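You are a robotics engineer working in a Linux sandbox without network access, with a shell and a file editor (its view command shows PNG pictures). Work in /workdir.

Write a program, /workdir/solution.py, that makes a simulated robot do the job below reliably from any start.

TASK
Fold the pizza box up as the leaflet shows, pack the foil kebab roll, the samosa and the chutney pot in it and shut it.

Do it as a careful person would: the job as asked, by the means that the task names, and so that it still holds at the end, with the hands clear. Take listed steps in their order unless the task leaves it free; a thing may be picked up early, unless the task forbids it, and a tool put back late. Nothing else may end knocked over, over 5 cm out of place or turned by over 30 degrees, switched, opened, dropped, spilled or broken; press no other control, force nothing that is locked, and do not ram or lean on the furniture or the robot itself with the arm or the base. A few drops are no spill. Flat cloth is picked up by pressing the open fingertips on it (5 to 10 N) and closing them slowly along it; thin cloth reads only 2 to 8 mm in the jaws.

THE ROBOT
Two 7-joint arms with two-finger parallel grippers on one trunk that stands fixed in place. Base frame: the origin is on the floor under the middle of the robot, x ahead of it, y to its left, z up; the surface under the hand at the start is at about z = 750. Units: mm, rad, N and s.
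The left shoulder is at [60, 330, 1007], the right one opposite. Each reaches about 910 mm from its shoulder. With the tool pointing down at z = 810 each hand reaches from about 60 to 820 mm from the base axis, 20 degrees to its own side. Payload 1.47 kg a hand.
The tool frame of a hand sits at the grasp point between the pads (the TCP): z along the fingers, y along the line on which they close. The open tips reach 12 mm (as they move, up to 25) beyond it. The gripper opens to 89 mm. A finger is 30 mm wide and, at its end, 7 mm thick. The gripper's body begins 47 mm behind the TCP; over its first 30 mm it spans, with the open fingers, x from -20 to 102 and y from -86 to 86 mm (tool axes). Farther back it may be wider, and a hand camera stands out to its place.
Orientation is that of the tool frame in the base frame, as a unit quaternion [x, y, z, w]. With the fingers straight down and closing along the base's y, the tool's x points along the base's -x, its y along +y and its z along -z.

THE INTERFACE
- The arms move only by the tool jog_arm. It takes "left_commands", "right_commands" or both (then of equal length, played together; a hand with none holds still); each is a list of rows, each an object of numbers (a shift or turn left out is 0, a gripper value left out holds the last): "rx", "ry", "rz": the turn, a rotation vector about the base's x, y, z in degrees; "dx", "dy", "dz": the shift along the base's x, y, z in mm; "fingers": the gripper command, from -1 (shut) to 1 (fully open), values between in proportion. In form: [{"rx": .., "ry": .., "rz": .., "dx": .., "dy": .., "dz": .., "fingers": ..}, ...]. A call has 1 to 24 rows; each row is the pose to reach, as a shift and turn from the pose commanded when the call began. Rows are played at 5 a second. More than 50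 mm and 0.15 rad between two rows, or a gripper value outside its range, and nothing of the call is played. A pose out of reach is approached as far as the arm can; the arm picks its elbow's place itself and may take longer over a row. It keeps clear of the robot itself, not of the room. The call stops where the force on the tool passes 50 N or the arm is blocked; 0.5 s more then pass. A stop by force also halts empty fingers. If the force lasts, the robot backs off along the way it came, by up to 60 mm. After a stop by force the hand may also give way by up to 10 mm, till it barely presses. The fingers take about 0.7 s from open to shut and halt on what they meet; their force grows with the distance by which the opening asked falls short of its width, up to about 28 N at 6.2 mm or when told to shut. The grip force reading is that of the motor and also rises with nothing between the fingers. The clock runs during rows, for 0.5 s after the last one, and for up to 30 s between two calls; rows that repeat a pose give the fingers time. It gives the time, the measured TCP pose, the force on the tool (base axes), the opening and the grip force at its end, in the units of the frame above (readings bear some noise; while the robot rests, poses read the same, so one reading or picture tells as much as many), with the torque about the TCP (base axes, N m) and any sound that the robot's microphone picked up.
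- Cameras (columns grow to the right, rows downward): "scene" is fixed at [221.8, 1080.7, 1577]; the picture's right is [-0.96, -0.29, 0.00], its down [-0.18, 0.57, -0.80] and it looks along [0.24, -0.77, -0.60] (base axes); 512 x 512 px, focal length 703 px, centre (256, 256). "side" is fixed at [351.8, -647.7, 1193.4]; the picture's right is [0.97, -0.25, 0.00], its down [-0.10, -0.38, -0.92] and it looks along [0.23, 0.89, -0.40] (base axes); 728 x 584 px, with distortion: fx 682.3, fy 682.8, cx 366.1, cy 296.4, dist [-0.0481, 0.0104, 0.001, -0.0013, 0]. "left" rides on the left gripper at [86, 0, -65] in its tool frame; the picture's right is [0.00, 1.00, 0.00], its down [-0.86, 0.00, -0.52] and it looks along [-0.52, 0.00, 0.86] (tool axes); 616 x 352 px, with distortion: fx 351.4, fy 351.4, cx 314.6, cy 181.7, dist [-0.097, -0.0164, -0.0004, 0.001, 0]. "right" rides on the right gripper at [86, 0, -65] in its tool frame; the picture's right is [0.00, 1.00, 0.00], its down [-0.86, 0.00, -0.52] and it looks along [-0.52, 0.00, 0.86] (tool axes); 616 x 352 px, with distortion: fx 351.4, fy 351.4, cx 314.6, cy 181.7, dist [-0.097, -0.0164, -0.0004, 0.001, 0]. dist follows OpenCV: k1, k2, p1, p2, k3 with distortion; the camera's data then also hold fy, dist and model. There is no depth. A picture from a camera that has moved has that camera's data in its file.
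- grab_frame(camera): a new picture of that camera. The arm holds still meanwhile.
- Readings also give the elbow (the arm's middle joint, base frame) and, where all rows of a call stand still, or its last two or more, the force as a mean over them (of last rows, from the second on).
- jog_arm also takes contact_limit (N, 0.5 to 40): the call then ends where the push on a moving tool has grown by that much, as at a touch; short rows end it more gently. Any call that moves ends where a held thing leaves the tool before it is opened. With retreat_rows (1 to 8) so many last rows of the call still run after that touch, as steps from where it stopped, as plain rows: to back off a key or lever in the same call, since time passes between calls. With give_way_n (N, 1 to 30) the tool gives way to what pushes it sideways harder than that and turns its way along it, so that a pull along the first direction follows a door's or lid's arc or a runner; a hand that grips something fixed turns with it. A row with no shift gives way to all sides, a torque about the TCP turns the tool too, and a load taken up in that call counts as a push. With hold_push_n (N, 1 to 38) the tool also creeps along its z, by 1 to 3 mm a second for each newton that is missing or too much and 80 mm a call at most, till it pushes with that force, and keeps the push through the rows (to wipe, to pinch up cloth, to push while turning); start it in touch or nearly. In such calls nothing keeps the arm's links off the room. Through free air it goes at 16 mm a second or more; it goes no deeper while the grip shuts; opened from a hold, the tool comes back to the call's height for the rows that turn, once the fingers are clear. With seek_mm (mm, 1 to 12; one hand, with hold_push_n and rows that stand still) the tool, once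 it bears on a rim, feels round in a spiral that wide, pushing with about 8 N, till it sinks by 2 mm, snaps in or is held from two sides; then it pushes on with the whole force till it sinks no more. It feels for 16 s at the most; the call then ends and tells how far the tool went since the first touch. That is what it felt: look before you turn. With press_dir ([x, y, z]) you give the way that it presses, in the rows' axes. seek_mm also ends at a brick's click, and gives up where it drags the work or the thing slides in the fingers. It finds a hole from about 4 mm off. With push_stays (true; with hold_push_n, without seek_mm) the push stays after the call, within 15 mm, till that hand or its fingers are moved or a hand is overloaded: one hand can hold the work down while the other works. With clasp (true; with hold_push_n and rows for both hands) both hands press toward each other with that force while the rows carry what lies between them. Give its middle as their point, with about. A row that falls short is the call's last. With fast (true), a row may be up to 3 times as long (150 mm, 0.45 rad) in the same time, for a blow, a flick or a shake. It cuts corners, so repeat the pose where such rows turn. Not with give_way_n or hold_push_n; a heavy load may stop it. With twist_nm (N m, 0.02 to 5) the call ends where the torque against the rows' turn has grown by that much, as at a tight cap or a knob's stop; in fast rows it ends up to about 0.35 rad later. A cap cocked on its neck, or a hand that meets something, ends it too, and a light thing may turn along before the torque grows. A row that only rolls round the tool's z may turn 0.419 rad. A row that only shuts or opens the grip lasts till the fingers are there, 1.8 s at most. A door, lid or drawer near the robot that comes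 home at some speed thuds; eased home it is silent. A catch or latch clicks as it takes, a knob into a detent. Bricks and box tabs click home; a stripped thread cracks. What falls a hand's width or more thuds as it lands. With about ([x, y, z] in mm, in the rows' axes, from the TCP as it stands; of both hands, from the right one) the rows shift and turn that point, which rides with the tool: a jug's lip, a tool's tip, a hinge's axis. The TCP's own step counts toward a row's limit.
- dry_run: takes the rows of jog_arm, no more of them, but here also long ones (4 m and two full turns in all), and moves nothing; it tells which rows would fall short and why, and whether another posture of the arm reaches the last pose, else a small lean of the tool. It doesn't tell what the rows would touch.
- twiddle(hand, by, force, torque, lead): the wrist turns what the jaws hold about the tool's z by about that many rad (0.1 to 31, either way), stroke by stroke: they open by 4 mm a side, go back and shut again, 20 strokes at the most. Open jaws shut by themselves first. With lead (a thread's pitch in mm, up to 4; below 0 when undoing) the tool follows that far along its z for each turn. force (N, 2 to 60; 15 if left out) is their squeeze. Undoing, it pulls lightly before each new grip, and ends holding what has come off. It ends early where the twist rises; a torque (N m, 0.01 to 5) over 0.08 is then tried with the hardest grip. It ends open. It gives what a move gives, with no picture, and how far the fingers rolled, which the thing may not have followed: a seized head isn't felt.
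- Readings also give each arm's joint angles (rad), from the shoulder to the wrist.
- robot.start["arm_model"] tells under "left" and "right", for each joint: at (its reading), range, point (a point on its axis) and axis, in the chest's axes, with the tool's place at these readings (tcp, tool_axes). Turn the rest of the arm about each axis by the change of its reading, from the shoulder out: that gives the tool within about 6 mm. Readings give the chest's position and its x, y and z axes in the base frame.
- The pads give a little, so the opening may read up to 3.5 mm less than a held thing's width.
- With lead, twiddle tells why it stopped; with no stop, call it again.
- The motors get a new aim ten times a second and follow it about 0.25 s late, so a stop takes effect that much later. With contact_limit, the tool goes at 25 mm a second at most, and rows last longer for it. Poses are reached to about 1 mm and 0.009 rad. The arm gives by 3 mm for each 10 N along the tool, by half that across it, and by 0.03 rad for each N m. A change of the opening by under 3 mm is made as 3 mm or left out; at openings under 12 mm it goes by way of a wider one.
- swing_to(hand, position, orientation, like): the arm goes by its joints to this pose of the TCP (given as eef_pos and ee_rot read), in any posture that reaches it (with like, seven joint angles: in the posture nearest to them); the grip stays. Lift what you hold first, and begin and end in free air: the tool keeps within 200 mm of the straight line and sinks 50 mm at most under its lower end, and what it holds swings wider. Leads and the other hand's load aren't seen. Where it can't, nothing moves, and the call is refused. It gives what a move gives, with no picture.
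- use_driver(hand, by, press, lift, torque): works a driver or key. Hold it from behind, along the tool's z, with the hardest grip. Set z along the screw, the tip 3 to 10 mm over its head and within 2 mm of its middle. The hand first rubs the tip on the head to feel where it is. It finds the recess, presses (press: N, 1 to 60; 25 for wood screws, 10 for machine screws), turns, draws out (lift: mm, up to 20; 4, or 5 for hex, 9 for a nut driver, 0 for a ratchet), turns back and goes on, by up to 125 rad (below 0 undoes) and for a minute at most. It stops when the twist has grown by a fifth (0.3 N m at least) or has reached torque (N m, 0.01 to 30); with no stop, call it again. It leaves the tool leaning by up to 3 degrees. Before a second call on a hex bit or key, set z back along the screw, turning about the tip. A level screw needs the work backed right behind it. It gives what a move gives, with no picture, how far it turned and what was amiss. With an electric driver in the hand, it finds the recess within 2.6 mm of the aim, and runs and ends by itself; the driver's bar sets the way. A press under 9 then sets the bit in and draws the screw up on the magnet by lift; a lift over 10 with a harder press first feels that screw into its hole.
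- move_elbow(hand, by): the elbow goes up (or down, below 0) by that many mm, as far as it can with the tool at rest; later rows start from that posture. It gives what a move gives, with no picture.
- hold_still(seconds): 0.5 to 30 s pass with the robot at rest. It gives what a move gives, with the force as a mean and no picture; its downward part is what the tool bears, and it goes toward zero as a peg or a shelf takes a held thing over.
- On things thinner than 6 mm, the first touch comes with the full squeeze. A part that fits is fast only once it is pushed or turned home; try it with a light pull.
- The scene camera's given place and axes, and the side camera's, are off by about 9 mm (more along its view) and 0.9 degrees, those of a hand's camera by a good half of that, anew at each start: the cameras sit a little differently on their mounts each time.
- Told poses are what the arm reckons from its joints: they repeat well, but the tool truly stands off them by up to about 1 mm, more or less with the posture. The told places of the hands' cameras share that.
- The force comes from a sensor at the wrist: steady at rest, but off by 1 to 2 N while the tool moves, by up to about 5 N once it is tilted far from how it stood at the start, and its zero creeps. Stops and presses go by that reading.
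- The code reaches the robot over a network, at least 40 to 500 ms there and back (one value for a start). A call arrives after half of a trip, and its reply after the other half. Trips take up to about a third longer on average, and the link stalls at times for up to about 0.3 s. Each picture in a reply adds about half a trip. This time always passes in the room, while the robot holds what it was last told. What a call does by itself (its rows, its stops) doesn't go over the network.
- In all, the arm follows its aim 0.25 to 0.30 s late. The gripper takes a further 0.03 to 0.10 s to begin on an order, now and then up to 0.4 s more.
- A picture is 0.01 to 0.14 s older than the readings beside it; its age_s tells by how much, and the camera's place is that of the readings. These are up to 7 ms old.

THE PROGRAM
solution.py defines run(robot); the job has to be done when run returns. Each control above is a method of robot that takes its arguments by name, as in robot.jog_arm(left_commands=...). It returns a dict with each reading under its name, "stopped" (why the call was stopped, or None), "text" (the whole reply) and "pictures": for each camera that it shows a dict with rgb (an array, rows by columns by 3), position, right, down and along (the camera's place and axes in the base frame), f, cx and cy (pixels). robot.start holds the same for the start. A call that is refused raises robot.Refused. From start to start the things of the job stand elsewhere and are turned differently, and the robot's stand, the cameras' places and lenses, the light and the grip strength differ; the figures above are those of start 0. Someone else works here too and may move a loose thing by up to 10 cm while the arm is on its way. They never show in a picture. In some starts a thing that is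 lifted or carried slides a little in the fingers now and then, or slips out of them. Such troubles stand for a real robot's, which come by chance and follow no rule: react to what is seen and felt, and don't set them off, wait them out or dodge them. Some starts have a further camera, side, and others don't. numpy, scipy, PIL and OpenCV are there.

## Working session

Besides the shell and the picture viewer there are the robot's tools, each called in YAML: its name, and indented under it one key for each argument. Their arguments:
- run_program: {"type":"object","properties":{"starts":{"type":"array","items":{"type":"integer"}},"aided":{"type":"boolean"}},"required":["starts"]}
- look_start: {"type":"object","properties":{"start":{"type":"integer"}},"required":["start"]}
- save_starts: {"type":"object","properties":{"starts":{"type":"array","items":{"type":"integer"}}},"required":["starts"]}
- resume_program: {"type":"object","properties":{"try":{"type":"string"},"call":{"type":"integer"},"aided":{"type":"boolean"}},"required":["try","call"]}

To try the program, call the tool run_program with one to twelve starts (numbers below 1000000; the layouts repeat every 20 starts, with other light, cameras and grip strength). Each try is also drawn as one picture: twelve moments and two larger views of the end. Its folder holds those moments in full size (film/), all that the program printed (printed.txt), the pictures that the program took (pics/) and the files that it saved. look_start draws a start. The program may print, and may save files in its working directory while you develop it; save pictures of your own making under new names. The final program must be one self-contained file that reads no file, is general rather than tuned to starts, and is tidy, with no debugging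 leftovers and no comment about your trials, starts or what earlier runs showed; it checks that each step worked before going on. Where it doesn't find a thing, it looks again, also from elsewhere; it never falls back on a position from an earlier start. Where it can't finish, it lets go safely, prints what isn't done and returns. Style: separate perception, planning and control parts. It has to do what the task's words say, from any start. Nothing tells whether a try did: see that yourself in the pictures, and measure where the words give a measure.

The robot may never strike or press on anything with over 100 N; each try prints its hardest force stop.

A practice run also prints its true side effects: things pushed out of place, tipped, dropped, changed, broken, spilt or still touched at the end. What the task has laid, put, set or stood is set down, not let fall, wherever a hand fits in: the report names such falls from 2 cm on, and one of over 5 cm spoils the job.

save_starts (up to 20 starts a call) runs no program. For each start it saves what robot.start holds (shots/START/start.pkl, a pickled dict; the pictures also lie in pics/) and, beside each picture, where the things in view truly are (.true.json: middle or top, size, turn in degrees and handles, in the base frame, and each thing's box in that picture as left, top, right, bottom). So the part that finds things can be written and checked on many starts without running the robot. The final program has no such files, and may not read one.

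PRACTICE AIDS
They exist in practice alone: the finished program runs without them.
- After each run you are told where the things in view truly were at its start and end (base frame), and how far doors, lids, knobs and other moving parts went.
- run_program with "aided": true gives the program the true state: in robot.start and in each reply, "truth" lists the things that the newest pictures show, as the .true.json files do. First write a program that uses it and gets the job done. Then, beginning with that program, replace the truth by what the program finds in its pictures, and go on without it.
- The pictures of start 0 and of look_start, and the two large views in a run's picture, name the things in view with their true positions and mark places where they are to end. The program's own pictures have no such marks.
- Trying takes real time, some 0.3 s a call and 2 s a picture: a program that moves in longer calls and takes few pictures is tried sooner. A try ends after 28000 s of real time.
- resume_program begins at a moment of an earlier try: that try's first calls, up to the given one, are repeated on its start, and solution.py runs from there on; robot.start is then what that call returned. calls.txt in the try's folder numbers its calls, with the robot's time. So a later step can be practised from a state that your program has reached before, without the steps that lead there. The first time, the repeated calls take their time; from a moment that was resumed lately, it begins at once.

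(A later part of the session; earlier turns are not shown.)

```bash
cd /workdir && cat src/10_geometry.py src/20_models.py src/40_planning.py
```

```text
"""Fold a pizza box from its flat blank, pack three foods in it and shut it.

Parts, in order: geometry, models (box, gripper, arms), perception, planning, control, the job.
Lengths are in mm, forces in N and angles in degrees, but for the arms' joints (rad).
"""
import itertools
from contextlib import suppress
from dataclasses import dataclass, field, replace
from functools import partial

import cv2
import numpy as np
from scipy import ndimage
from scipy.spatial import cKDTree
from scipy.spatial.transform import Rotation

# ======================================================================================
# Geometry
# ======================================================================================

TABLE = 750.0
X, Y, UP = np.eye(3)
HANDS = ("left", "right")
SIDE = {"left": 1, "right": -1}
OTHER = {"left": "right", "right": "left"}


class Setback(Exception):
    """A step did not go as it should."""


class Slip(Setback):
    """What a hand carries has shifted in its fingers, or left them."""


def vec(*values):
    return np.array(values, float)


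def norm(v):
    return float(np.linalg.norm(v))


def unit(v):
    return np.asarray(v, float) / norm(v)


def sin(degrees):
    return np.sin(np.radians(degrees))


def cos(degrees):
    return np.cos(np.radians(degrees))


def bearing(x, y):
    return float(np.degrees(np.arctan2(y, x)))


def wrap(degrees, period=360):
    return (degrees + period / 2) % period - period / 2


def turn(axis, degrees):
    return Rotation.from_rotvec(unit(axis) * degrees, degrees=True).as_matrix()


def turn_between(first, second):
    """The rotation vector (rad) that takes the first axes into the second."""
    return Rotation.from_matrix(second @ first.T).as_rotvec()


def along_outline(corners, spacing):
    """Evenly spread points on a closed, anticlockwise outline, and its outward normals there."""
    points, normals = [], []
    for a, b in zip(corners, np.roll(corners, -1, 0)):
        count = max(1, round(norm(b - a) / spacing))
        points += [a + (b - a) * (i + 0.5) / count for i in range(count)]
        normals += [np.cross(unit(b - a), UP)] * count
    return np.array(points), np.array(normals)


def inside(corners, points):
    """Which of the points lie within a polygon (even-odd rule, first two coordinates)."""
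    x, y = points[..., 0, None], points[..., 1, None]
    a, b = corners, np.roll(corners, -1, 0)
    spans = (a[:, 1] > y) != (b[:, 1] > y)
    left_of = ((b[:, 0] - a[:, 0]) * (y - a[:, 1]) > (b[:, 1] - a[:, 1]) * (x - a[:, 0]))
    return (spans & (left_of == (b[:, 1] > a[:, 1]))).sum(-1) % 2 == 1


# ======================================================================================
# Models
# ======================================================================================
# The box's own frame has its origin on the table under the middle of the base, x toward
# the right side and y toward the lid.

CARD = 3.0
SIDE_HINGE, END_HINGE, WALL = 91.5, 96.5, 53.0
EAR_HINGE, LID_HINGE, WING_HINGE, FLAP_HINGE = 93.3, 149.2, 87.0, 332.3


class Panel:
    """One panel of the blank: its flat outline and the crease on which it hangs."""

    def __init__(self, parent, crease, outward, outline):
        self.parent = parent
        self.crease = vec(*crease, CARD / 2)
        self.outward = vec(*outward, 0)
        corners = np.array([(x, y, CARD / 2) for x, y in outline])
        anticlockwise = np.cross(corners, np.roll(corners, -1, 0))[:, 2].sum() > 0
        self.corners = corners if anticlockwise else corners[::-1]
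        self.length = float(((corners - self.crease) @ self.outward).max())
        self.rim, self.rim_normals = along_outline(self.corners, 5)
        self.outline = np.vstack([np.linspace(a, b, 12, endpoint=False)
                                  for a, b in zip(self.corners, np.roll(self.corners, -1, 0))])
        low, high = corners.min(0) + 3, corners.max(0) - 2
        grid = np.array([(x, y, CARD / 2) for x in np.arange(low[0], high[0], 9)
                         for y in np.arange(low[1], high[1], 9)])
        self.face = grid[inside(corners, grid)]


def make_panels():
    def both(half):
        return half + [(-x, y) for x, y in reversed(half)]

    panels = {
        "base": Panel(None, (0, 0), (0, 1), both([(SIDE_HINGE, -END_HINGE), (SIDE_HINGE, END_HINGE)])),
        "front wall": Panel("base", (0, -END_HINGE), (0, -1), both([(93, -END_HINGE), (93, -150)])),
        "wall top": Panel("front wall", (0, -150), (0, -1), both([(88.5, -150), (88.5, -156.5)])),
        "inner wall": Panel("wall top", (0, -156.5), (0, -1), both(
            [(88.5, -156.5), (86, -207.5), (68, -207.5), (67, -209.5), (34, -209.5), (33, -207.5)])),
        "back wall": Panel("base", (0, END_HINGE), (0, 1), both([(93, END_HINGE), (93, LID_HINGE)])),
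        "lid": Panel("back wall", (0, LID_HINGE), (0, 1), both([(88, LID_HINGE), (88, FLAP_HINGE)])),
        "flap": Panel("lid", (0, FLAP_HINGE), (0, 1), both([(82, FLAP_HINGE), (70, 378)])),
    }
    side = [(SIDE_HINGE, -EAR_HINGE), (144.5, -EAR_HINGE), (144.5, EAR_HINGE), (SIDE_HINGE, EAR_HINGE)]
    ear = [(95, EAR_HINGE), (143, EAR_HINGE), (143, 132), (133, 152), (95, 152)]
    wing = [(WING_HINGE, 155), (98, 159.5), (107.5, 167), (115.2, 175.5), (122.5, 186.5), (132.4, 207),
            (132.4, 309.5), (WING_HINGE, 327)]
    for name, sx in (("left", -1), ("right", 1)):
        panels[f"{name} side"] = Panel("base", (sx * SIDE_HINGE, 0), (sx, 0), [(sx * x, y) for x, y in side])
        panels[f"{name} wing"] = Panel("lid", (sx * WING_HINGE, 260), (sx, 0), [(sx * x, y) for x, y in wing])
        for end, sy in (("front", -1), ("back", 1)):
            panels[f"{name} {end} ear"] = Panel(
                f"{name} side", (sx * 119, sy * EAR_HINGE), (0, sy), [(sx * x, sy * y) for x, y in ear])
    return panels


PANELS = make_panels()


@dataclass
class Box:
    """Where the box lies and how far each of its creases is folded."""
    x: float = 0.0
    y: float = 0.0
    yaw: float = 0.0
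    folds: dict = field(default_factory=dict)

    @property
    def origin(self):
        return vec(self.x, self.y, TABLE)

    @property
    def axes(self):
        return turn(UP, self.yaw)

    def at(self, point):
        """A point of the box's frame in the base frame."""
        return self.origin + np.asarray(point, float) @ self.axes.T

    def local(self, point):
        return (point - self.origin) @ self.axes

    def fold(self, name):
        return self.folds.get(name, 0.0)

    def folded(self, folds):
        return replace(self, folds={**self.folds, **folds})

    def frames(self):
        """For each panel, the rotation and shift that take its flat points into the base frame."""
        frames = {None: (self.axes, self.origin)}
        for name, panel in PANELS.items():
            axes, shift = frames[panel.parent]
            hinge = turn(np.cross(panel.outward, UP), self.fold(name))
            frames[name] = axes @ hinge, shift + axes @ (panel.crease - hinge @ panel.crease)
        del frames[None]
        return frames

    def points(self, part, names=PANELS):
        """The "corners", "rim" or "face" points of the named panels, in the base frame."""
        frames = self.frames()
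        return {name: getattr(PANELS[name], part) @ frames[name][0].T + frames[name][1] for name in names}

    def cloud(self, names=PANELS):
        return np.vstack([*self.points("rim", names).values(), *self.points("face", names).values()])

    def apart(self, other):
        """How far the base's corners lie from those of the box at another place."""
        corners = PANELS["base"].corners
        return float(np.linalg.norm(self.at(corners) - other.at(corners), axis=1).max())


BLADE = 15.0        # half the width of a finger
OPEN = 88.8
CAMERA_PLACE = vec(86, 0, -65)
CAMERA_AXES = np.column_stack([Y, unit([-0.856, 0, -0.517]), unit([-0.517, 0, 0.856])])
BALL = np.array([unit(v) for v in itertools.product((-1, 0, 1), repeat=3) if any(v)])


def tip_reach(gap):
    """How far the fingertips reach beyond the TCP at this opening."""
    return float(np.interp(gap, [0, 21.9, 44.7, 66.9, OPEN], [24.1, 25.1, 23.8, 19.3, 12.1]))


def block(xs, ys, zs):
    return np.array(list(itertools.product(xs, ys, zs)), float)


def finger_blocks(gap, grow=0.0):
    """The corners, in the tool's frame, of blocks that enclose the fingers and their links."""
    tip, face = tip_reach(gap) + grow, gap / 2 - grow
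    parts = [(BLADE, 7, 0, 40), (10, 14, 10, 45), (BLADE + 3, 27, 38, 75), (BLADE + 3, 42, 66, 100)]
    return [block((-wide - grow, wide + grow), (side * face, side * (face + thick + 2 * grow)), (tip - near, tip - far))
            for wide, thick, near, far in parts for side in (-1, 1)]


def hand_points(gap):
    """Points on the fingers, the gripper's body and the camera, in the tool's frame."""
    fingers = [block(*(np.linspace(low, high, 3) for low, high in zip(corners.min(0), corners.max(0))))
               for corners in finger_blocks(gap)]
    body = block(np.linspace(-35, 35, 4), np.linspace(-50, 50, 6), (-47, -80))
    camera = block((55, 75, 92, 110), (-21, 0, 21), (-62, -90))
    return np.vstack([*fingers, body, camera])


def pointing_down(heading, lean=0.0):
    """Tool axes with the camera toward the heading, and the hand leaning that way by lean."""
    return turn(UP, heading) @ turn(Y, lean) @ np.diag([1.0, -1, -1])


def tcp_for(point, axes, gap=0.0, edge=0.0):
    """The TCP that puts the fingertips at the point; edge picks a place across the blade."""
    return point - axes @ vec(edge, 0, tip_reach(gap))


class Arm:
    """Kinematics of one arm, from the model that the robot gives."""

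    SWIVELS = (0.6, 0.9, 0.3, 1.2, 0.0, -0.4)    # third joint: the elbow stands outward by choice
    WEIGHTS = vec(1, 1, 1, 200, 200, 200)

    def __init__(self, hand, start):
        model, chest = start["arm_model"][hand], vec(*start["chest position"])
        self.side = SIDE[hand]
        self.home = vec(*model["at"])
        self.limits = np.array(model["range"])
        self.pivots = np.array(model["point"]) + chest
        self.axes = np.array([unit(axis) for axis in model["axis"]])
        self.tcp = model["tcp"] + chest
        self.tool = Rotation.from_matrix(np.transpose(model["tool_axes"])).as_matrix()
        self.shoulder = self.pivots[0]

    def forward(self, joints):
        """The TCP, the tool's axes, and each joint's place and axis."""
        turns = Rotation.from_rotvec(self.axes * (joints - self.home)[:, None]).as_matrix()
        rotation, shift, places, axes = np.eye(3), np.zeros(3), [], []
        for step, pivot, axis in zip(turns, self.pivots, self.axes):
            places.append(rotation @ pivot + shift)
            axes.append(rotation @ axis)
            shift, rotation = shift + rotation @ (pivot - step @ pivot), rotation @ step
        return rotation @ self.tcp + shift, rotation @ self.tool, np.array(places), np.array(axes)

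    def solve(self, position, tool, swivel):
        """Joints for a tool pose with the third joint at swivel, or None."""
        away = position - self.shoulder
        azimuth = np.arctan2(away[1], away[0])
        joints = vec(-self.side * azimuth - swivel, 0.3, swivel, 1.6, 0, 1.3, 0)
        spin = turn_between(self.forward(joints)[1], tool)
        joints[6] = spin @ self.forward(joints)[3][6]
        for _ in range(40):
            tcp, now, places, axes = self.forward(joints)
            error = self.WEIGHTS * np.r_[position - tcp, turn_between(now, tool)]
            if norm(error) < 0.5:
                joints[6] = wrap(joints[6], 2 * np.pi)
                return joints
            jacobian = self.WEIGHTS[:, None] * np.vstack([np.cross(axes, tcp - places).T, axes.T])
            jacobian[:, 2] = 0
            change = jacobian.T @ np.linalg.solve(jacobian @ jacobian.T + 100 * np.eye(6), error)
            joints += change * min(1, 0.3 / np.abs(change).max())
        return None

    def posture(self, position, tool):
        """Joints for a tool pose that keep clear of the joints' ends, or None."""
        best, most = None, 0.03
        for swivel in self.SWIVELS:
            joints = self.solve(position, tool, swivel)
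            if joints is None:
                break
            room = np.minimum(joints - self.limits[:, 0], self.limits[:, 1] - joints).min()
            if room > 0.35:
                return joints
            if room > most:
                best, most = joints, room
        return best

    def spheres(self, joints):
        """Rows of centre and radius of spheres that enclose the arm and its hand."""
        tcp, tool, places, _ = self.forward(joints)
        knots = [*places[[0, 2, 3, 4, 6]], tcp - 85 * tool[:, 2]]
        arm = np.vstack([np.linspace(a, b, 2 + int(norm(b - a) / 30)) for a, b in zip(knots, knots[1:])])
        hand = np.array([(0, 0, 12, 22), (0, 0, -10, 30), (0, 0, -35, 42), (0, 0, -55, 55),
                         (55, 0, -85, 30), (92, 0, -76, 34), (-45, 0, -100, 35)])
        return np.vstack([np.c_[arm, np.full(len(arm), 64)], np.c_[tcp + hand[:, :3] @ tool.T, hand[:, 3]]])



# ======================================================================================
# Planning
# ======================================================================================

HOVER, FOOD_HOVER = 170.0, 150.0      # the fingertips' heights for looks at the box and at a food


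@dataclass
class Spot:
    """A place for a hand's fingertips in the box's frame; edge picks a side of the blade."""
    hand: str
    tip: tuple
    heading: float
    lean: float = 0.0
    edge: float = 0.0

    def pose(self, box, gap=0.0):
        axes = pointing_down(box.yaw + self.heading, self.lean)
        return tcp_for(box.at(self.tip), axes, gap, self.edge), axes

    def at_height(self, height):
        return replace(self, tip=(*self.tip[:2], height))


def pin_spot(hand, x, y, lean=25):
    """Where a hand pins the card down, leaning to its own side to leave the other hand room."""
    return Spot(hand, (x, y, CARD), 90 * SIDE[hand], lean, BLADE)


@dataclass
class Fold:
    """A flap that one hand folds, at a place along its crease, while the other pins the card.

    The pin pushes toward the flap by `brace` of its force. Card springs back, so the flap is
    folded to `over` in order to stay at about `rest`.
    """
    name: str
    along: float
    pin: Spot
    brace: float
    over: float
    rest: float

    @property
    def panel(self):
        return PANELS[self.name]

    @property
    def crease(self):
        outward = np.abs(self.panel.outward)
        return self.panel.crease * outward + (X + Y - outward) * self.along

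    def spot(self, outward, height=0.0):
        tip = self.crease + outward * self.panel.outward + height * UP
        return Spot(OTHER[self.pin.hand], tip, bearing(*self.panel.outward[:2]), edge=-BLADE)

    def spots(self):
        return [self.pin, self.spot(self.panel.length + 6), self.spot(-self.panel.length, 60)]


SIDES = (Fold("left side", -5, pin_spot("left", 20, 5), 0.25, 159, 93),
         Fold("right side", 5, pin_spot("right", -20, -5), 0.25, 159, 93))
# The wings are left leaning outward: pressing on the side walls, they are what keeps the lid shut.
LID_FLAPS = (Fold("right wing", 260, pin_spot("right", -15, 245), 0.28, 98, 49),
             Fold("flap", 0, pin_spot("right", 0, 225), 0.28, 168, 100),
             Fold("left wing", 260, pin_spot("right", 15, 245), 0.28, 98, 49))
END_PINS = {"back": pin_spot("right", 0, -30, 20), "front": pin_spot("left", 0, 20, 18)}
FRONT = Fold("front wall", 0, END_PINS["front"], 0.2, 90, 90)
FRONT_LENGTH = 111.0
LID_PIN = pin_spot("right", -20, 10, 8)
LID_LENGTH = FLAP_HINGE - LID_HINGE
# Stretches of the lid's way over: the back wall's fold, the lid's, and the fingers' place along the lid.
# As the lid comes upright they bear down along it, which keeps the loose tray from sliding.
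SHUTTING = (((38, 0, 140), (50, 0, 140), (60, 0, 140), (67, 2, 139), (74, 4, 138)),
            ((80, 7, 137), (86, 11, 136), (91, 16, 135.5), (94, 23, 135.5)),
            ((93, 33, 135.5), (92, 45, 135.5)),
            ((91, 58, 135.5), (90, 70, 135.5), (90, 79, 135.5)))
CLASP_END = SHUTTING[-1][-1]


def ear_spot(side, end, angle, clear=0.0):
    """Where a finger stands against the outer face of an ear that is turned by this angle."""
    along, outward = vec(-sin(angle), cos(angle)), vec(cos(angle), sin(angle))
    x, y = vec(94, EAR_HINGE) + 34 * along + (np.abs(outward) @ (14, BLADE) + CARD / 2 + clear) * outward
    sx, sy = -SIDE[side], 1 if end == "back" else -1
    return Spot(OTHER[END_PINS[end].hand], (sx * x, sy * y, 20), 90 * sy)


def wall_spot(side, height=20.0):
    """Where the left hand grips a side wall."""
    return Spot("left", (-SIDE[side] * SIDE_HINGE, 0, height), -90)


def lid_point(back, lid, along, under):
    """A point along the lid and off its inner face, in the box's frame."""
    hinge = vec(0, END_HINGE + (LID_HINGE - END_HINGE) * cos(back), CARD / 2 + (LID_HINGE - END_HINGE) * sin(back))
    return hinge + turn(X, back + lid) @ vec(0, along, under)


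def wing_spot(back, out=0.0, off=0.0):
    """Where the left hand holds the right wing as the back wall stands at this angle."""
    lean = back - 38
    tip = lid_point(back, 0, 95, 20.5) + out * X - off * pointing_down(-90, lean)[:, 2]
    return Spot("left", tip + 86 * X, -90, lean)


def clasp_spot(hand, back, lid, along, half_width=85.5, lift=0.0):
    """Where a finger bears on its wing from outside: the left hand's on the far one."""
    tip = lid_point(back, lid, along, 15) + vec(SIDE[hand] * half_width, 0, lift)
    return Spot(hand, tip, 0 if hand == "left" else 180, 12, -BLADE)


def stage_spots(stage):
    """The hands' outermost places in one stage of the work."""
    if stage == "tray":
        ears = [ear_spot(side, end, angle, 8) for side in HANDS for end in END_PINS for angle in (-60, 0, 60)]
        return [*SIDES[1].spots(), *END_PINS.values(), *ears, FRONT.spot(FRONT_LENGTH + 6)]
    if stage == "lid":
        return [*(spot for fold in LID_FLAPS for spot in fold.spots()), LID_PIN, wing_spot(0), wing_spot(76)]
    places = (26, 0, 140, 128, 70), SHUTTING[1][-1], (*CLASP_END, 105)
    return [clasp_spot(hand, *place) for hand in HANDS for place in places]


def over(value, limit, scale):
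    return np.maximum(0, (value - limit) / scale) ** 2


@dataclass
class Grip:
    """A hand's hold on a food: the point on the table under the grip, and the tool's axes."""
    hand: str
    point: np.ndarray
    axes: np.ndarray

    def pose(self, gap, lift=0.0, back=0.0):
        """The pose with the lower finger just over the table, lifted, and drawn back along the fingers."""
        low = 3.5 + np.abs(self.axes[2, :2]) @ (BLADE, gap / 2 + 7)
        middle = self.point + UP * (FOOD_HEIGHT / 2 + lift)
        tip = middle + self.axes[:, 2] * ((low - FOOD_HEIGHT / 2) / self.axes[2, 2] - back)
        return tcp_for(tip, self.axes, gap), self.axes


def solid(points):
    """A search tree of the points and of all that lies under them."""
    layers = [points[points[:, 2] - drop > TABLE + 8] - drop * UP for drop in range(0, 240, 8)]
    return cKDTree(np.unique(np.round(np.vstack(layers) / 4), axis=0) * 4)


class Planner:
    """Chooses where on the table the box is worked on, and how the foods are gripped."""

    def __init__(self, arms, table):
        self.arms, self.table = arms, table

    def free(self, points):
        return self.table.chart.read(self.table.to_things, points)

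    def stretch(self, hand, position, axes):
        """The cost of a tool pose at the edge of the arm's reach or close to an arm's foot."""
        away = position - 247 * axes[:, 2] - self.arms[hand].shoulder
        axial = away @ axes[:, 2]
        wrist = np.hypot(axial, np.sqrt((away ** 2).sum(-1) - axial ** 2) - 76)
        cost = over(wrist, 580, 40) + over(wrist, 625, 4) + over(-wrist, -210, 20)
        for part, arm in itertools.product((vec(110, 0, -76), vec(0, 0, -150)), self.arms.values()):
            cost += over(-np.linalg.norm((position + axes @ part - arm.shoulder)[..., :2], axis=-1), -150, 20)
        return cost

    def card_cost(self, box, shifts):
        """The cost of the box, moved by each of the shifts, touching things or leaving the table."""
        rim = np.vstack(list(box.points("rim").values()))[::3]
        rim = rim[rim[:, 2] < TABLE + 60]
        nearest = box.at(PANELS["base"].corners)[:, 0].min() + shifts[:, 0]
        return over(-self.free(rim + shifts[:, None]).min(1), -18, 7) + over(self.table.edge + 12, nearest, 5)

    def place_cost(self, box, spots, shifts):
        cost = self.card_cost(box, shifts) + (box.yaw / 30) ** 2 + over(box.x + shifts[:, 0], self.table.edge + 110, 50)
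        reach, crowd, overhang = [], [], [0 * cost]
        for spot in spots:
            position, axes = spot.pose(box)
            reach.append(self.stretch(spot.hand, position + shifts, axes))
            if spot.tip[2] < 45:
                crowd.append(over(-self.free(position + 24 * axes[:, 2] + shifts), -38, 8))
                camera = position + axes @ vec(92, 0, -62) + shifts
                overhang.append(over(-self.table.chart.read(self.table.to_clutter, camera), -80, 80))
        return cost + np.max(reach, 0) + np.max(crowd + [0 * cost], 0) + np.sum(overhang, 0)

    def place(self, box, spots):
        """The box at the best place for a stage; where it is, if that is nearly as good."""
        shifts = block(self.table.edge + np.arange(100, 220, 8), np.arange(-260, 300, 8), [0])
        best, least = box, self.place_cost(box, spots, np.zeros((1, 3)))[0] - 0.6
        for yaw in range(0, 25, 4):
            costs = self.place_cost(replace(box, x=0, y=0, yaw=yaw), spots, shifts)
            if costs.min() < least:
                x, y, _ = shifts[costs.argmin()]
                best, least = replace(box, x=x, y=y, yaw=yaw), costs.min()
        return best

    def route(self, box, goal):
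        """Places of the box on a way to the goal that keeps it clear of the things."""
        start, end = vec(box.x, box.y, box.yaw), vec(goal.x, goal.y, goal.yaw)

        def way(via):
            return [Box(*place, box.folds) for a, b in ((start, via), (via, end)) for place in np.linspace(a, b, 6)[1:]]

        def cost(via):
            near = sum(self.card_cost(place, np.zeros((1, 3)))[0] for place in way(via))
            return near + 0.02 * (norm((via - start) * [1, 1, 4]) + norm((end - via) * [1, 1, 4]))

        vias = [start + (end - start) * shares + aside
                for shares in block((0, 0.5, 1), (0, 0.5, 1), (0, 0.5, 1)) for aside in (0, 40 * Y)]
        return way(min(vias, key=cost))

    def grip_cost(self, grip, gap, obstacles):
        position, axes = grip.pose(gap)
        points = position + hand_points(gap) @ axes.T
        clearance = obstacles.query(points, distance_upper_bound=20)[0].min()
        clutter = self.table.chart.read(self.table.to_clutter, points).min()
        return (self.stretch(grip.hand, position, axes) / 3 + over(-clearance, -12, 4) + over(-clutter, -25, 20)
                + (axes[2, 1] / 0.22) ** 2 + (axes[2, 0] / 0.6) ** 2)

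    def grips(self, food):
        """The ways to grip a food, with the hand upright or leaning toward the robot."""
        for hand, heading in itertools.product(HANDS, food.yaw + np.arange(0, 360, food.kind.grip_step)):
            across = turn(UP, heading)[:, 1]
            spread = (food.outline() - food.centre) @ across
            point = food.centre + across * (spread.min() + spread.max()) / 2
            yield Grip(hand, point, pointing_down(heading))
            for lean, way in itertools.product(range(4, 33, 4), (X, food.centre - self.arms[hand].shoulder)):
                yield Grip(hand, point, turn(np.cross(way, UP), lean) @ pointing_down(heading))

    def berth(self, kind, box, others):
        """The food's own place in the box, or the nearest one that the others leave free."""
        shifts = block(np.arange(-80, 81, 5), np.arange(-80, 81, 5), [0])
        places = [Food(kind, box.at(vec(*kind.berth, CARD) + shift), box.yaw + 90) for shift in shifts]
        taken = cKDTree(np.vstack([box.points("rim", ["base"])["base"], *(other.cloud() for other in others)])[:, :2])

        def cost(place):
            room = taken.query(place.spine()[:, :2])[0].min() - kind.width / 2
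            return over(-room, -14, 4) + norm(box.local(place.centre)[:2] - kind.berth) / 25

        return min((place for place in places if place.lies_in(box)), key=cost).centre

    def carriage(self, take, put, box):
        """The points over which a food is carried round the raised lid, and how high."""
        cloud = box.cloud()

        def height(way):
            path = np.vstack([np.linspace(a, b, 16) for a, b in zip(way, way[1:])])
            return cloud[cKDTree(path[:, :2]).query(cloud[:, :2])[0] < 60, 2].max() - TABLE + 18

        beside = [box.at((x, box.local(put.point)[1], 0)) for x in (-185, 185)]
        ways = [(take.point, via, put.point) for via in ((take.point + put.point) / 2, *beside)]
        way = min(ways, key=lambda way: height(way) + 0.05 * (norm(way[1] - way[0]) + norm(way[2] - way[1])))
        return [replace(take, point=way[0]), replace(take, point=way[1]), put], max(height(way), WALL + 21)

    def transfer(self, food, box, others, like=None):
        """The grip with which to take a food, and the one in which that sets it down in the box."""
        kind = food.kind
        obstacles = solid(np.vstack([box.cloud(), *(other.cloud() for other in others)]))

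        def take_cost(grip):
            changed = like is not None and (grip.hand != like.hand or norm(turn_between(grip.axes, like.axes)) > 0.28)
            return self.grip_cost(grip, kind.width + 20, obstacles) + 2 * changed

        takes = sorted(((take_cost(grip), grip) for grip in self.grips(food)), key=lambda pair: pair[0])
        turns = wrap(box.yaw + 90 - food.yaw + np.arange(0, 360, 180 if kind.period == 180 else 30))
        berth = self.berth(kind, box, others)
        best, least = None, 30
        for cost, take in takes[:60]:
            arm = self.arms[take.hand]
            joints = arm.posture(*take.pose(kind.width)) if cost < least else None
            if joints is None or arm.posture(*take.pose(kind.width, back=FOOD_HOVER)) is None:
                continue
            for angle in turns[np.abs(turns) <= 120]:
                spin = turn(UP, angle)
                put = Grip(take.hand, berth + spin @ (take.point - food.centre), spin @ take.axes)
                total = cost + self.grip_cost(put, kind.width + 12, obstacles) + (angle / 180) ** 2
                ends = arm.posture(*put.pose(kind.width)) if total < least else None
                if ends is not None and abs(ends[6] - joints[6]) < 2.8:
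                    best, least = (take, put), total
        if best is None:
            raise Setback(f"there is no way to grip the {kind.name}")
        return best
```

```bash
cd /workdir && cat src/50_control.py src/52_watch.py
```

```text
# ======================================================================================
# Control
# ======================================================================================

class Rig:
    """The two arms: their readings, their commanded poses and the plain moves."""

    MOST_ROWS, MOST_TURN = 24, 0.13
    CLEAR = TABLE + 190
    PARKING = {"left": vec(330, 330, 1080), "right": vec(330, -270, 1080)}

    def __init__(self, robot):
        self.robot = robot
        self.reading = robot.start
        self.arms = {hand: Arm(hand, robot.start) for hand in HANDS}
        self.aim = {hand: self.pose(hand) for hand in HANDS}
        self.pressing = {}
        self.clicks = 0
        self.laden = False

    def pose(self, hand):
        return vec(*self.reading[f"{hand}_eef_pos"]), Rotation.from_quat(self.reading[f"{hand}_ee_rot"]).as_matrix()

    def force(self, hand):
        return vec(*self.reading[f"{hand}_ft_force"])

    def gap(self, hand):
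        return self.reading[f"{hand}_finger_gap"]

    def squeeze(self, hand):
        return self.reading[f"{hand}_gripper_force"]

    def joints(self, hand):
        return vec(*self.reading[f"{hand}_joint angles"])

    def outward(self, hand):
        """The level way from the shoulder. As the joints give, a push down skids this way, and the reverse."""
        return unit((self.aim[hand][0] - self.arms[hand].shoulder) * [1, 1, 0])

    def call(self, control, **arguments):
        try:
            return getattr(self.robot, control)(**arguments)
        except self.robot.Refused as refusal:
            raise Setback(f"{control} was refused: {refusal}") from None

    def act(self, control, **arguments):
        self.reading = self.call(control, **arguments)
        self.clicks += self.reading["text"].count("click")

    def wait(self, seconds):
        self.act("hold_still", seconds=seconds)

    def picture(self, hand):
        return self.call("grab_frame", camera=hand)["pictures"][hand]

    def play(self, rows, gap=None, **options):
        """Play {hand: [pose, ...]}, one pose a row."""
        done, total = 0, len(next(iter(rows.values())))
        while done < total:
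            part = {hand: poses[done:done + self.MOST_ROWS] for hand, poses in rows.items()}
            commands = {f"{hand}_commands": [self.row(hand, pose, gap) for pose in poses]
                        for hand, poses in part.items()}
            self.act("jog_arm", **commands, **options)
            stopped, short = self.reading["stopped"], "out of reach" in self.reading["text"]
            for hand, poses in part.items():
                self.aim[hand] = self.pose(hand) if stopped or short else poses[-1]
                if short and norm(self.pose(hand)[0] - poses[-1][0]) > 10:
                    raise Setback(f"the {hand} hand fell short of its aim")
            if not stopped:
                done += self.MOST_ROWS
            elif "left the tool" in stopped and not self.laden:
                hand, poses = next(iter(part.items()))
                done += int(np.argmin([norm(pose[0] - self.aim[hand][0]) for pose in poses]))
            else:
                self.pressing.clear()
                self.aim = {hand: self.pose(hand) for hand in HANDS}
                raise (Slip if "left the tool" in stopped else Setback)(stopped)

    def row(self, hand, pose, gap):
        position, axes = self.aim[hand]
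        values = np.r_[pose[0] - position, np.degrees(turn_between(axes, pose[1]))]
        row = dict(zip(("dx", "dy", "dz", "rx", "ry", "rz"), map(float, values)))
        if gap is not None:
            row["fingers"] = float(np.clip(2 * gap / OPEN - 1, -1, 1))
        return row

    def move_both(self, paths, step=40, gap=None, **options):
        """Go straight from pose to pose along {hand: [pose, ...]}, at most step mm a row."""
        rows = {hand: [] for hand in paths}
        last = {hand: self.aim[hand] for hand in paths}
        for stage in zip(*paths.values()):
            legs = {hand: (pose[0] - last[hand][0], turn_between(last[hand][1], pose[1]))
                    for hand, pose in zip(paths, stage)}
            count = int(max(max(norm(shift) / step, norm(spin) / self.MOST_TURN) for shift, spin in legs.values())) + 1
            for hand, (shift, spin) in legs.items():
                position, axes = last[hand]
                rows[hand] += [(position + shift * k, Rotation.from_rotvec(spin * k).as_matrix() @ axes)
                               for k in np.arange(1, count + 1) / count]
                last[hand] = rows[hand][-1]
        self.play(rows, gap, **options)

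    def move(self, hand, *poses, step=40, gap=None, **options):
        self.move_both({hand: poses}, step, gap, **options)

    def lower(self, hand, pose, way=UP):
        """Come in on a pose from the given way, and stop at any touch over the last stretch."""
        position, axes = pose
        height = (self.aim[hand][0] - position) @ way / (way @ way)
        self.move(hand, (position + way * height, axes), (position + way * min(height, 90), axes))
        self.move(hand, pose, step=15, contact_limit=7)

    def shift(self, hand, by, step=40, gap=None):
        position, axes = self.aim[hand]
        self.move(hand, (position + by, axes), step=step, gap=gap)

    def set_gap(self, hand, gap):
        self.play({hand: [self.aim[hand]]}, gap)

    def grip_card(self, hand):
        self.set_gap(hand, 0)
        if not 1.2 < self.gap(hand) < 6:
            raise Setback("the card is not in the fingers")

    def let_go(self, hand):
        if self.gap(hand) > 1.2:
            self.set_gap(hand, self.gap(hand) + 14)

    def rise(self, hand, height, gap=None):
        if self.aim[hand][0][2] < height - 1:
            self.shift(hand, UP * (height - self.aim[hand][0][2]), gap=gap)

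    def swing(self, hand, pose):
        """Go by the joints to a pose, arriving in a posture with room to work."""
        joints = self.arms[hand].posture(*pose)
        if joints is None:
            raise Setback(f"the {hand} hand cannot reach {pose[0].round()}")
        self.act("swing_to", hand=hand, position=pose[0].tolist(), like=joints.tolist(),
                 orientation=Rotation.from_matrix(pose[1]).as_quat().tolist())
        self.aim[hand] = self.pose(hand)
        if self.reading["stopped"]:
            raise Setback(self.reading["stopped"])

    def park(self, hand):
        if norm(self.aim[hand][0] - self.PARKING[hand]) > 20:
            self.rise(hand, self.CLEAR)
            self.swing(hand, (self.PARKING[hand], pointing_down(90 * SIDE[hand])))

    def bring(self, poses):
        """Bring the given hands to their poses in free air, and park a hand that has none."""
        for hand in HANDS:
            self.rise(hand, self.CLEAR)
        if max(map(self.gap, HANDS)) > 1:
            self.play({hand: [self.aim[hand]] for hand in HANDS}, 0)
        for hand in HANDS:
            if hand not in poses or len(poses) > 1:
                self.park(hand)
        for hand, pose in poses.items():
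            self.swing(hand, pose)

    def pin(self, hand, force, bias=(0, 0, 0)):
        """Press down with the fingertips and keep pressing while the other hand works."""
        way = unit(-UP - 0.5 * self.outward(hand) + bias)
        self.pressing[hand] = way
        self.play({hand: [self.aim[hand]] * 10}, hold_push_n=float(min(38, -force * way[2])),
                  push_stays=True, press_dir=way.tolist())

    def unpin(self, hand):
        way = self.pressing.pop(hand, None)
        if way is not None:
            position, axes = self.aim[hand]
            self.move(hand, (position - way * 22, axes), (position - way * 22 + UP * 20, axes), step=7.5)
            self.aim[hand] = self.pose(hand)



class Watch:
    """What is known of the box, the foods and the table, and the looks that keep it up to date."""

    # For the left and the right hand: the TCP's x, y and z, the heading and the lean.
    LOOKOUTS = (((310, 230, 1120, 160, 0), (310, -190, 1120, -160, 0)),
                ((640, 200, 1090, 0, -25), (640, -110, 1090, 0, -25)),
                ((520, 330, 1090, 90, 0), (520, -230, 1090, -90, 0)))
    FOOD_AREA = (300, -420), (900, 520)
    SURE, LIKE = 0.62, 0.3     # the least share of outline on edges, and the least score of a food

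    def __init__(self, rig):
        self.rig = rig
        self.cameras = {}
        self.box = Box()
        self.loose = []         # the creases whose angles are read from the pictures
        self.foods = {}
        self.table = None

    def shot(self, hand, picture=None):
        other = OTHER[hand]
        arm = self.rig.arms[other].spheres(self.rig.joints(other))
        return hand, picture or self.rig.picture(hand), self.rig.gap(hand), arm

    def view(self, hand, picture, gap, other_arm):
        return View(picture, self.cameras[hand], gap, other_arm)

    def views(self, *hands):
        return [self.view(*self.shot(hand)) for hand in hands]

    def look_round(self):
        shots = []
        for hand in HANDS:
            self.rig.rise(hand, self.rig.CLEAR)
        self.rig.play({hand: [self.rig.aim[hand]] for hand in HANDS}, 0)
        for pair in self.LOOKOUTS:
            for hand, (*position, heading, lean) in zip(HANDS, pair):
                self.rig.swing(hand, (vec(*position), pointing_down(heading, lean)))
            shots += [self.shot(hand) for hand in HANDS]
        return shots

    def survey(self):
        """Find the flat blank, trim the cameras on it, and chart the foods and the table."""
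        shots = [self.shot(hand) for hand in HANDS] + self.look_round()
        self.cameras = {hand: Camera(white_of([shot[1] for shot in shots if shot[0] == hand])) for hand in HANDS}
        views = [self.view(*shot) for shot in shots]
        self.box, sureness = fit_box(views, search_box(views, Box()), calibrate=True, spans=(16, 12, 8, 5, 3, 3))
        if sureness < 0.75:
            raise Setback("the blank was not found")
        self.chart(views)

    def chart(self, views):
        found = [find_food(kind, views, *self.FOOD_AREA, 2.5) for kind in KINDS]
        self.foods.update({food.kind.name: food for food in found if food.score > self.LIKE})
        self.table = Table(views, self.box, [food for food in self.foods.values() if not food.lies_in(self.box)])

    def find_again(self):
        """Look from all round for the box and the foods."""
        views = [self.view(*shot) for shot in self.look_round()]
        self.follow(views, doubt=self.loose)
        self.chart(views)

    def follow(self, views, doubt=()):
        """Fit the box to new views, reading afresh the creases in doubt; gives how far it has moved."""
        box, sureness = fit_box(views, self.box, self.loose)
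        if sureness < self.SURE:
            other = fit_box(views, search_box(views, self.box), self.loose)
            box, sureness = max((box, sureness), other, key=lambda fit: sum(view.match(fit[0]) for view in views))
        if doubt:
            for name in doubt:
                box = box.folded({name: read_fold(views, box, name)})
            box, sureness = fit_box(views, box, self.loose)
        if sureness < self.SURE - 0.15:
            raise Setback("the box was not made out")
        moved, self.box = box.apart(self.box), box
        return moved

    def expect(self, folds):
        self.box = self.box.folded(folds)
        self.loose += [name for name in folds if name not in self.loose]

    def lock(self, folds):
        self.box = self.box.folded(folds)
        self.loose = [name for name in self.loose if name not in folds]

    def spot_food(self, kind, views, near, radius):
        """The food, if the views show it within the radius of a point."""
        food = find_food(kind, views, near[:2] - radius, near[:2] + radius, 1.5, self.table)
        if food.score < self.LIKE:
            return None
        self.foods[kind.name] = food
        return food
```

```bash
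cd /workdir && cat src/55_skills.py
```

```text
class Finger:
    """A shut hand at work on the box, in a frame with x along its heading and z up from the table."""

    def __init__(self, rig, box, origin):
        self.rig, self.hand = rig, origin.hand
        self.origin, self.tool = origin.pose(box)
        self.frame = turn(UP, box.yaw + origin.heading)
        self.zero = np.zeros(3)

    @property
    def tip(self):
        return (self.rig.pose(self.hand)[0] - self.origin) @ self.frame

    @property
    def aim(self):
        return (self.rig.aim[self.hand][0] - self.origin) @ self.frame

    @property
    def force(self):
        return (self.rig.force(self.hand) - self.zero) @ self.frame

    def pose_at(self, point):
        return self.origin + self.frame @ point, self.tool

    def go(self, *points, step=40):
        self.rig.move(self.hand, *map(self.pose_at, points), step=step)

    def lower(self, point):
        """Come down on a point from above, and take the force there for zero."""
        self.rig.lower(self.hand, self.pose_at(point))
        self.zero = self.rig.force(self.hand)

    def loading(self, force, angle):
        """The shift that brings the push on the end of a flap at this angle to the given force."""
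        along = vec(cos(angle), 0, sin(angle))
        return -along * (force - self.force @ along) / 2.2 + Y * self.force[1] / 3

    def prise(self, end, radius, angles, push=22):
        """Lift a flat flap by friction on its end, so that it stays up a little, and get under it.

        Gives where the flap's end and the table were felt, less where they were expected.
        """
        self.go((end + 6, 0, -1), step=2)
        for _ in range(3):
            if self.force[2] > 2 or self.tip[2] < -1:
                break
            self.go(self.aim - 1.5 * UP)
        floor = self.tip[2]
        light = self.aim + UP * (max(0, self.force[2]) / 3.3 + 0.4)
        self.go(light, (end - 3, 0, light[2]), step=2)
        for _ in range(4):
            if self.force[0] > 14:
                break
            shift = self.loading(18, 0)
            sink = 0.33 * (self.frame @ shift) @ self.rig.outward(self.hand)
            self.go(self.aim + shift + UP * (sink + (self.force[2] - 2) / 3), step=3)
        felt = self.tip[0]
        if abs(felt - end) > 7:
            raise Setback("the flap's end was not where it was seen")

        def arc_to(angle, force):
            now = np.degrees(np.arcsin(np.clip((self.tip[2] - floor) / radius, 0, 1)))
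            unweight = UP * max(0, self.force[2]) / 3 * (now < 2)
            arc = radius * vec(cos(angle) - cos(now), 0, sin(angle) - sin(now))
            return self.aim + arc + self.loading(force, now) + unweight

        self.go(arc_to(5, push), step=3.5)
        for _ in range(5):
            if not 4 < self.force[0] < push - 1:
                break
            self.go(self.aim + 1.5 * self.loading(push + 1, 5), step=2)
        for angle in angles:
            self.go(arc_to(angle, push), step=3.5)
            if self.force[0] < 4:
                raise Setback("the finger slipped off the flap's end")
        self.go(arc_to(17, 4), step=5)
        self.go((felt + 5, 0, self.tip[2]), (felt + 5, 0, floor + 1.5), (felt - 4, 0, floor + 1.5), step=6)
        return vec(felt - end, 0, floor)

    def push_over(self, crease, length, over):
        """From under a flap's end, fold it to an angle, dwell there and ease it back."""
        self.go(*(crease + vec(length * cos(a) + 1.5 * sin(a) - 4, 0, length * (sin(a) - sin(14)) + 1.5)
                  for a in (30, 45, 60)), step=5)
        if self.force[0] < 1.5:
            raise Setback("the flap did not come up with the finger")
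        hinge, radius = crease + UP * CARD / 2, length - 7

        def behind(angle):
            return hinge + turn(-Y, angle) @ vec(radius, 0, -CARD / 2)

        if over < 110:
            self.go(behind(over) - 3 * UP, step=9)
            self.go(behind(75) - 3 * UP, behind(45), behind(45) + 10 * X, step=7)
            return
        self.go(behind(90) - 3 * UP, *map(behind, (105, 120, 135)), step=9)
        for _ in range(14):
            arm = self.tip - hinge
            angle = bearing(arm[0], arm[2]) + 1.4
            if norm(self.force) > 24 or angle > over - 1:
                break
            along, _, onward = turn(-Y, angle).T
            outward = np.clip(self.force @ along / 3 + (radius - np.hypot(arm[0], arm[2])) / 2, -2, 2)
            ahead = np.clip(1.1 * (over - angle), 2, 5.5)
            self.go(self.aim + onward * ahead + along * outward + Y * self.force[1] / 3, step=3)
        self.rig.wait(2.5)
        self.go(*map(behind, (135, 120, 105)), step=8)
        self.go(behind(90), behind(75), step=2.5)
        self.go(crease + vec(18, 0, length + 15))

    def stand_front_up(self, crease):
        """From under the inner wall's end, raise the front wall and tip the inner wall over it."""
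        radius = FRONT_LENGTH - 6
        for angle in (16, 24, 33, 43, 55, 68, 82):
            if angle > 16:
                wanted = np.interp(angle, (20, 45, 70), (4.5, 3.5, 3))
                radius += np.clip(0.6 * (self.force[0] - wanted), -2, 3) * cos(angle)
            self.go(crease + vec(radius * cos(angle), 0, radius * sin(angle) - 13), step=6)
        self.go(*(crease + vec(-2 - 42 * sin(a), 0, 56 + 42 * cos(a)) for a in (30, 45, 60, 75)), step=6)
        if self.force[2] < 1.5:
            raise Setback("the front wall did not come up with the finger")


class WallRoller:
    """The right hand rolling the inner wall over the ears and working its tabs into their slots."""

    HAND = "right"
    OUTER = ((90, -104), (105, -102), (120, -99), (135, -98.5), (150, -98), (165, -98), (175, -98))

    def __init__(self, rig, box, zero):
        self.rig, self.box, self.zero = rig, box, zero

    def jaws(self, outer, inner, height, step=5):
        """Put the fingers' faces at two values of the box's y."""
        gap = max(inner - outer, 0)
        pose = Spot(self.HAND, (0, (outer + inner) / 2, height), 0).pose(self.box, gap)
        self.rig.move(self.HAND, pose, step=step, gap=gap)

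    def relax(self, down):
        """Give way to the forces on the shut jaws, but for a push down."""
        position, axes = self.rig.aim[self.HAND]
        give = (self.rig.force(self.HAND) - self.zero - down * UP) / (4, 4, 3)
        self.rig.play({self.HAND: [(position + give, axes)]}, 0)

    def rock(self, angles, finger, down):
        """Tilt the shut jaws, angle by angle, about the tip of the outer (-1) or inner (1) finger."""
        for angle in angles:
            position, axes = self.rig.aim[self.HAND]
            pivot = position + 25 * axes[:, 2] + finger * self.box.axes[:, 1] * self.rig.gap(self.HAND) / 2
            tilt = turn(self.box.axes[:, 0], angle)
            self.rig.play({self.HAND: [(pivot + tilt @ (position - pivot), tilt @ axes)]}, 0)
            self.relax(down)

    def roll(self):
        """With one finger on the inner wall, open the other behind the front wall and close on both."""
        self.jaws(-56.5, -56.5, 68, 40)
        self.jaws(-80, -56.5, 68, 40)
        self.jaws(-104, -54, 66, 40)
        for angle, outer in self.OUTER:
            inner = -90 + 38 * sin(angle) - 1.5 * cos(angle)
            self.jaws(outer, inner, 56 + 38 * cos(angle) + 1.5 * sin(angle) - (6.4 if angle > 110 else 0))
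        self.rig.set_gap(self.HAND, 0)
        if not 5 < self.rig.gap(self.HAND) < 27:
            raise Setback("the inner wall did not roll over")

    def latch(self):
        """Rock the tabs over the base and back until both have clicked home."""
        clicks = self.rig.clicks
        for _ in range(3):
            self.relax(2)
        for _ in range(3):
            self.rock((4, 4, 4, -4, -4, -4), -1, 2)
            self.rig.wait(2)
            self.rock((-4, -4, -4, 4, 4, 4), 1, 6)
            if self.rig.clicks >= clicks + 2:
                break

    def press_home(self):
        """Let go and press the wall's top down with a finger; gives the height at which it ends."""
        self.rig.set_gap(self.HAND, 25)
        self.rig.shift(self.HAND, 50 * UP)
        self.rig.set_gap(self.HAND, 0)
        finger = Finger(self.rig, self.box, Spot(self.HAND, (0, -90, 0), 0))
        finger.lower((0, 0, 62))
        for _ in range(8):
            finger.go(finger.aim - 3.5 * UP)
            if finger.force[2] > 29:
                break
        height = finger.tip[2]
        finger.go((0, 0, 70), step=10)
        return height


class FoodHandler:
    """One hand taking a food up with a light squeeze, carrying it and setting it down."""

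    STEP = 3.1      # the jaws make none under 3 mm

    def __init__(self, rig, hand, kind):
        self.rig, self.hand, self.kind = rig, hand, kind
        self.gap = kind.grip + 3 * self.STEP

    def tighten(self, share=1.0):
        """Close step by step until the jaws feel this share of the food's squeeze."""
        while self.rig.squeeze(self.hand) < share * self.kind.squeeze:
            if self.gap < self.kind.grip - 1.5 * self.STEP:
                self.rig.laden = False
                raise Setback(f"the {self.kind.name} is not in the fingers")
            self.gap -= self.STEP
            self.rig.set_gap(self.hand, self.gap)

    def pick(self, take):
        rig, hand, wide = self.rig, self.hand, self.kind.width + 20
        rig.move(hand, take.pose(wide, back=55), gap=wide)
        rig.move(hand, take.pose(wide), step=6, contact_limit=4)
        rig.move(hand, take.pose(self.kind.grip), gap=self.gap)
        self.tighten()
        rig.laden = True
        self.carry(take, 12, back=3, step=6)

    def carry(self, grip, lift, back=0.0, **options):
        """Move with the food, taking a firmer hold wherever it shifts in the fingers."""
        for _ in range(5):
            try:
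                self.rig.move(self.hand, grip.pose(self.kind.grip, lift, back), **options)
                return self.tighten(0.75)
            except Slip:
                self.rig.wait(0.5)
                self.tighten()
        raise Setback(f"the {self.kind.name} keeps slipping")

    def carry_along(self, grips, height):
        """Carry the food over the places of these grips."""
        for grip in grips:
            back = 0 if grip is grips[-1] else 15
            self.carry(grip, height + back * grip.axes[2, 2], back, step=25)

    def set_down(self, put):
        """Lower the food until it bears, let go and draw the hand out."""
        rig, hand = self.rig, self.hand
        self.carry(put, 16, step=12, contact_limit=4)
        zero = rig.force(hand)
        rig.laden = False
        for lift in np.arange(13.5, -2, -2.5):
            rig.move(hand, put.pose(self.kind.grip, lift))
            if (rig.force(hand) - zero)[2] > 1.8:
                break
        rig.set_gap(hand, self.kind.width + 12)
        rig.move(hand, put.pose(self.kind.grip, lift, back=40), step=12)
        rig.move(hand, put.pose(self.kind.grip, FOOD_HOVER - 55, back=55))
```

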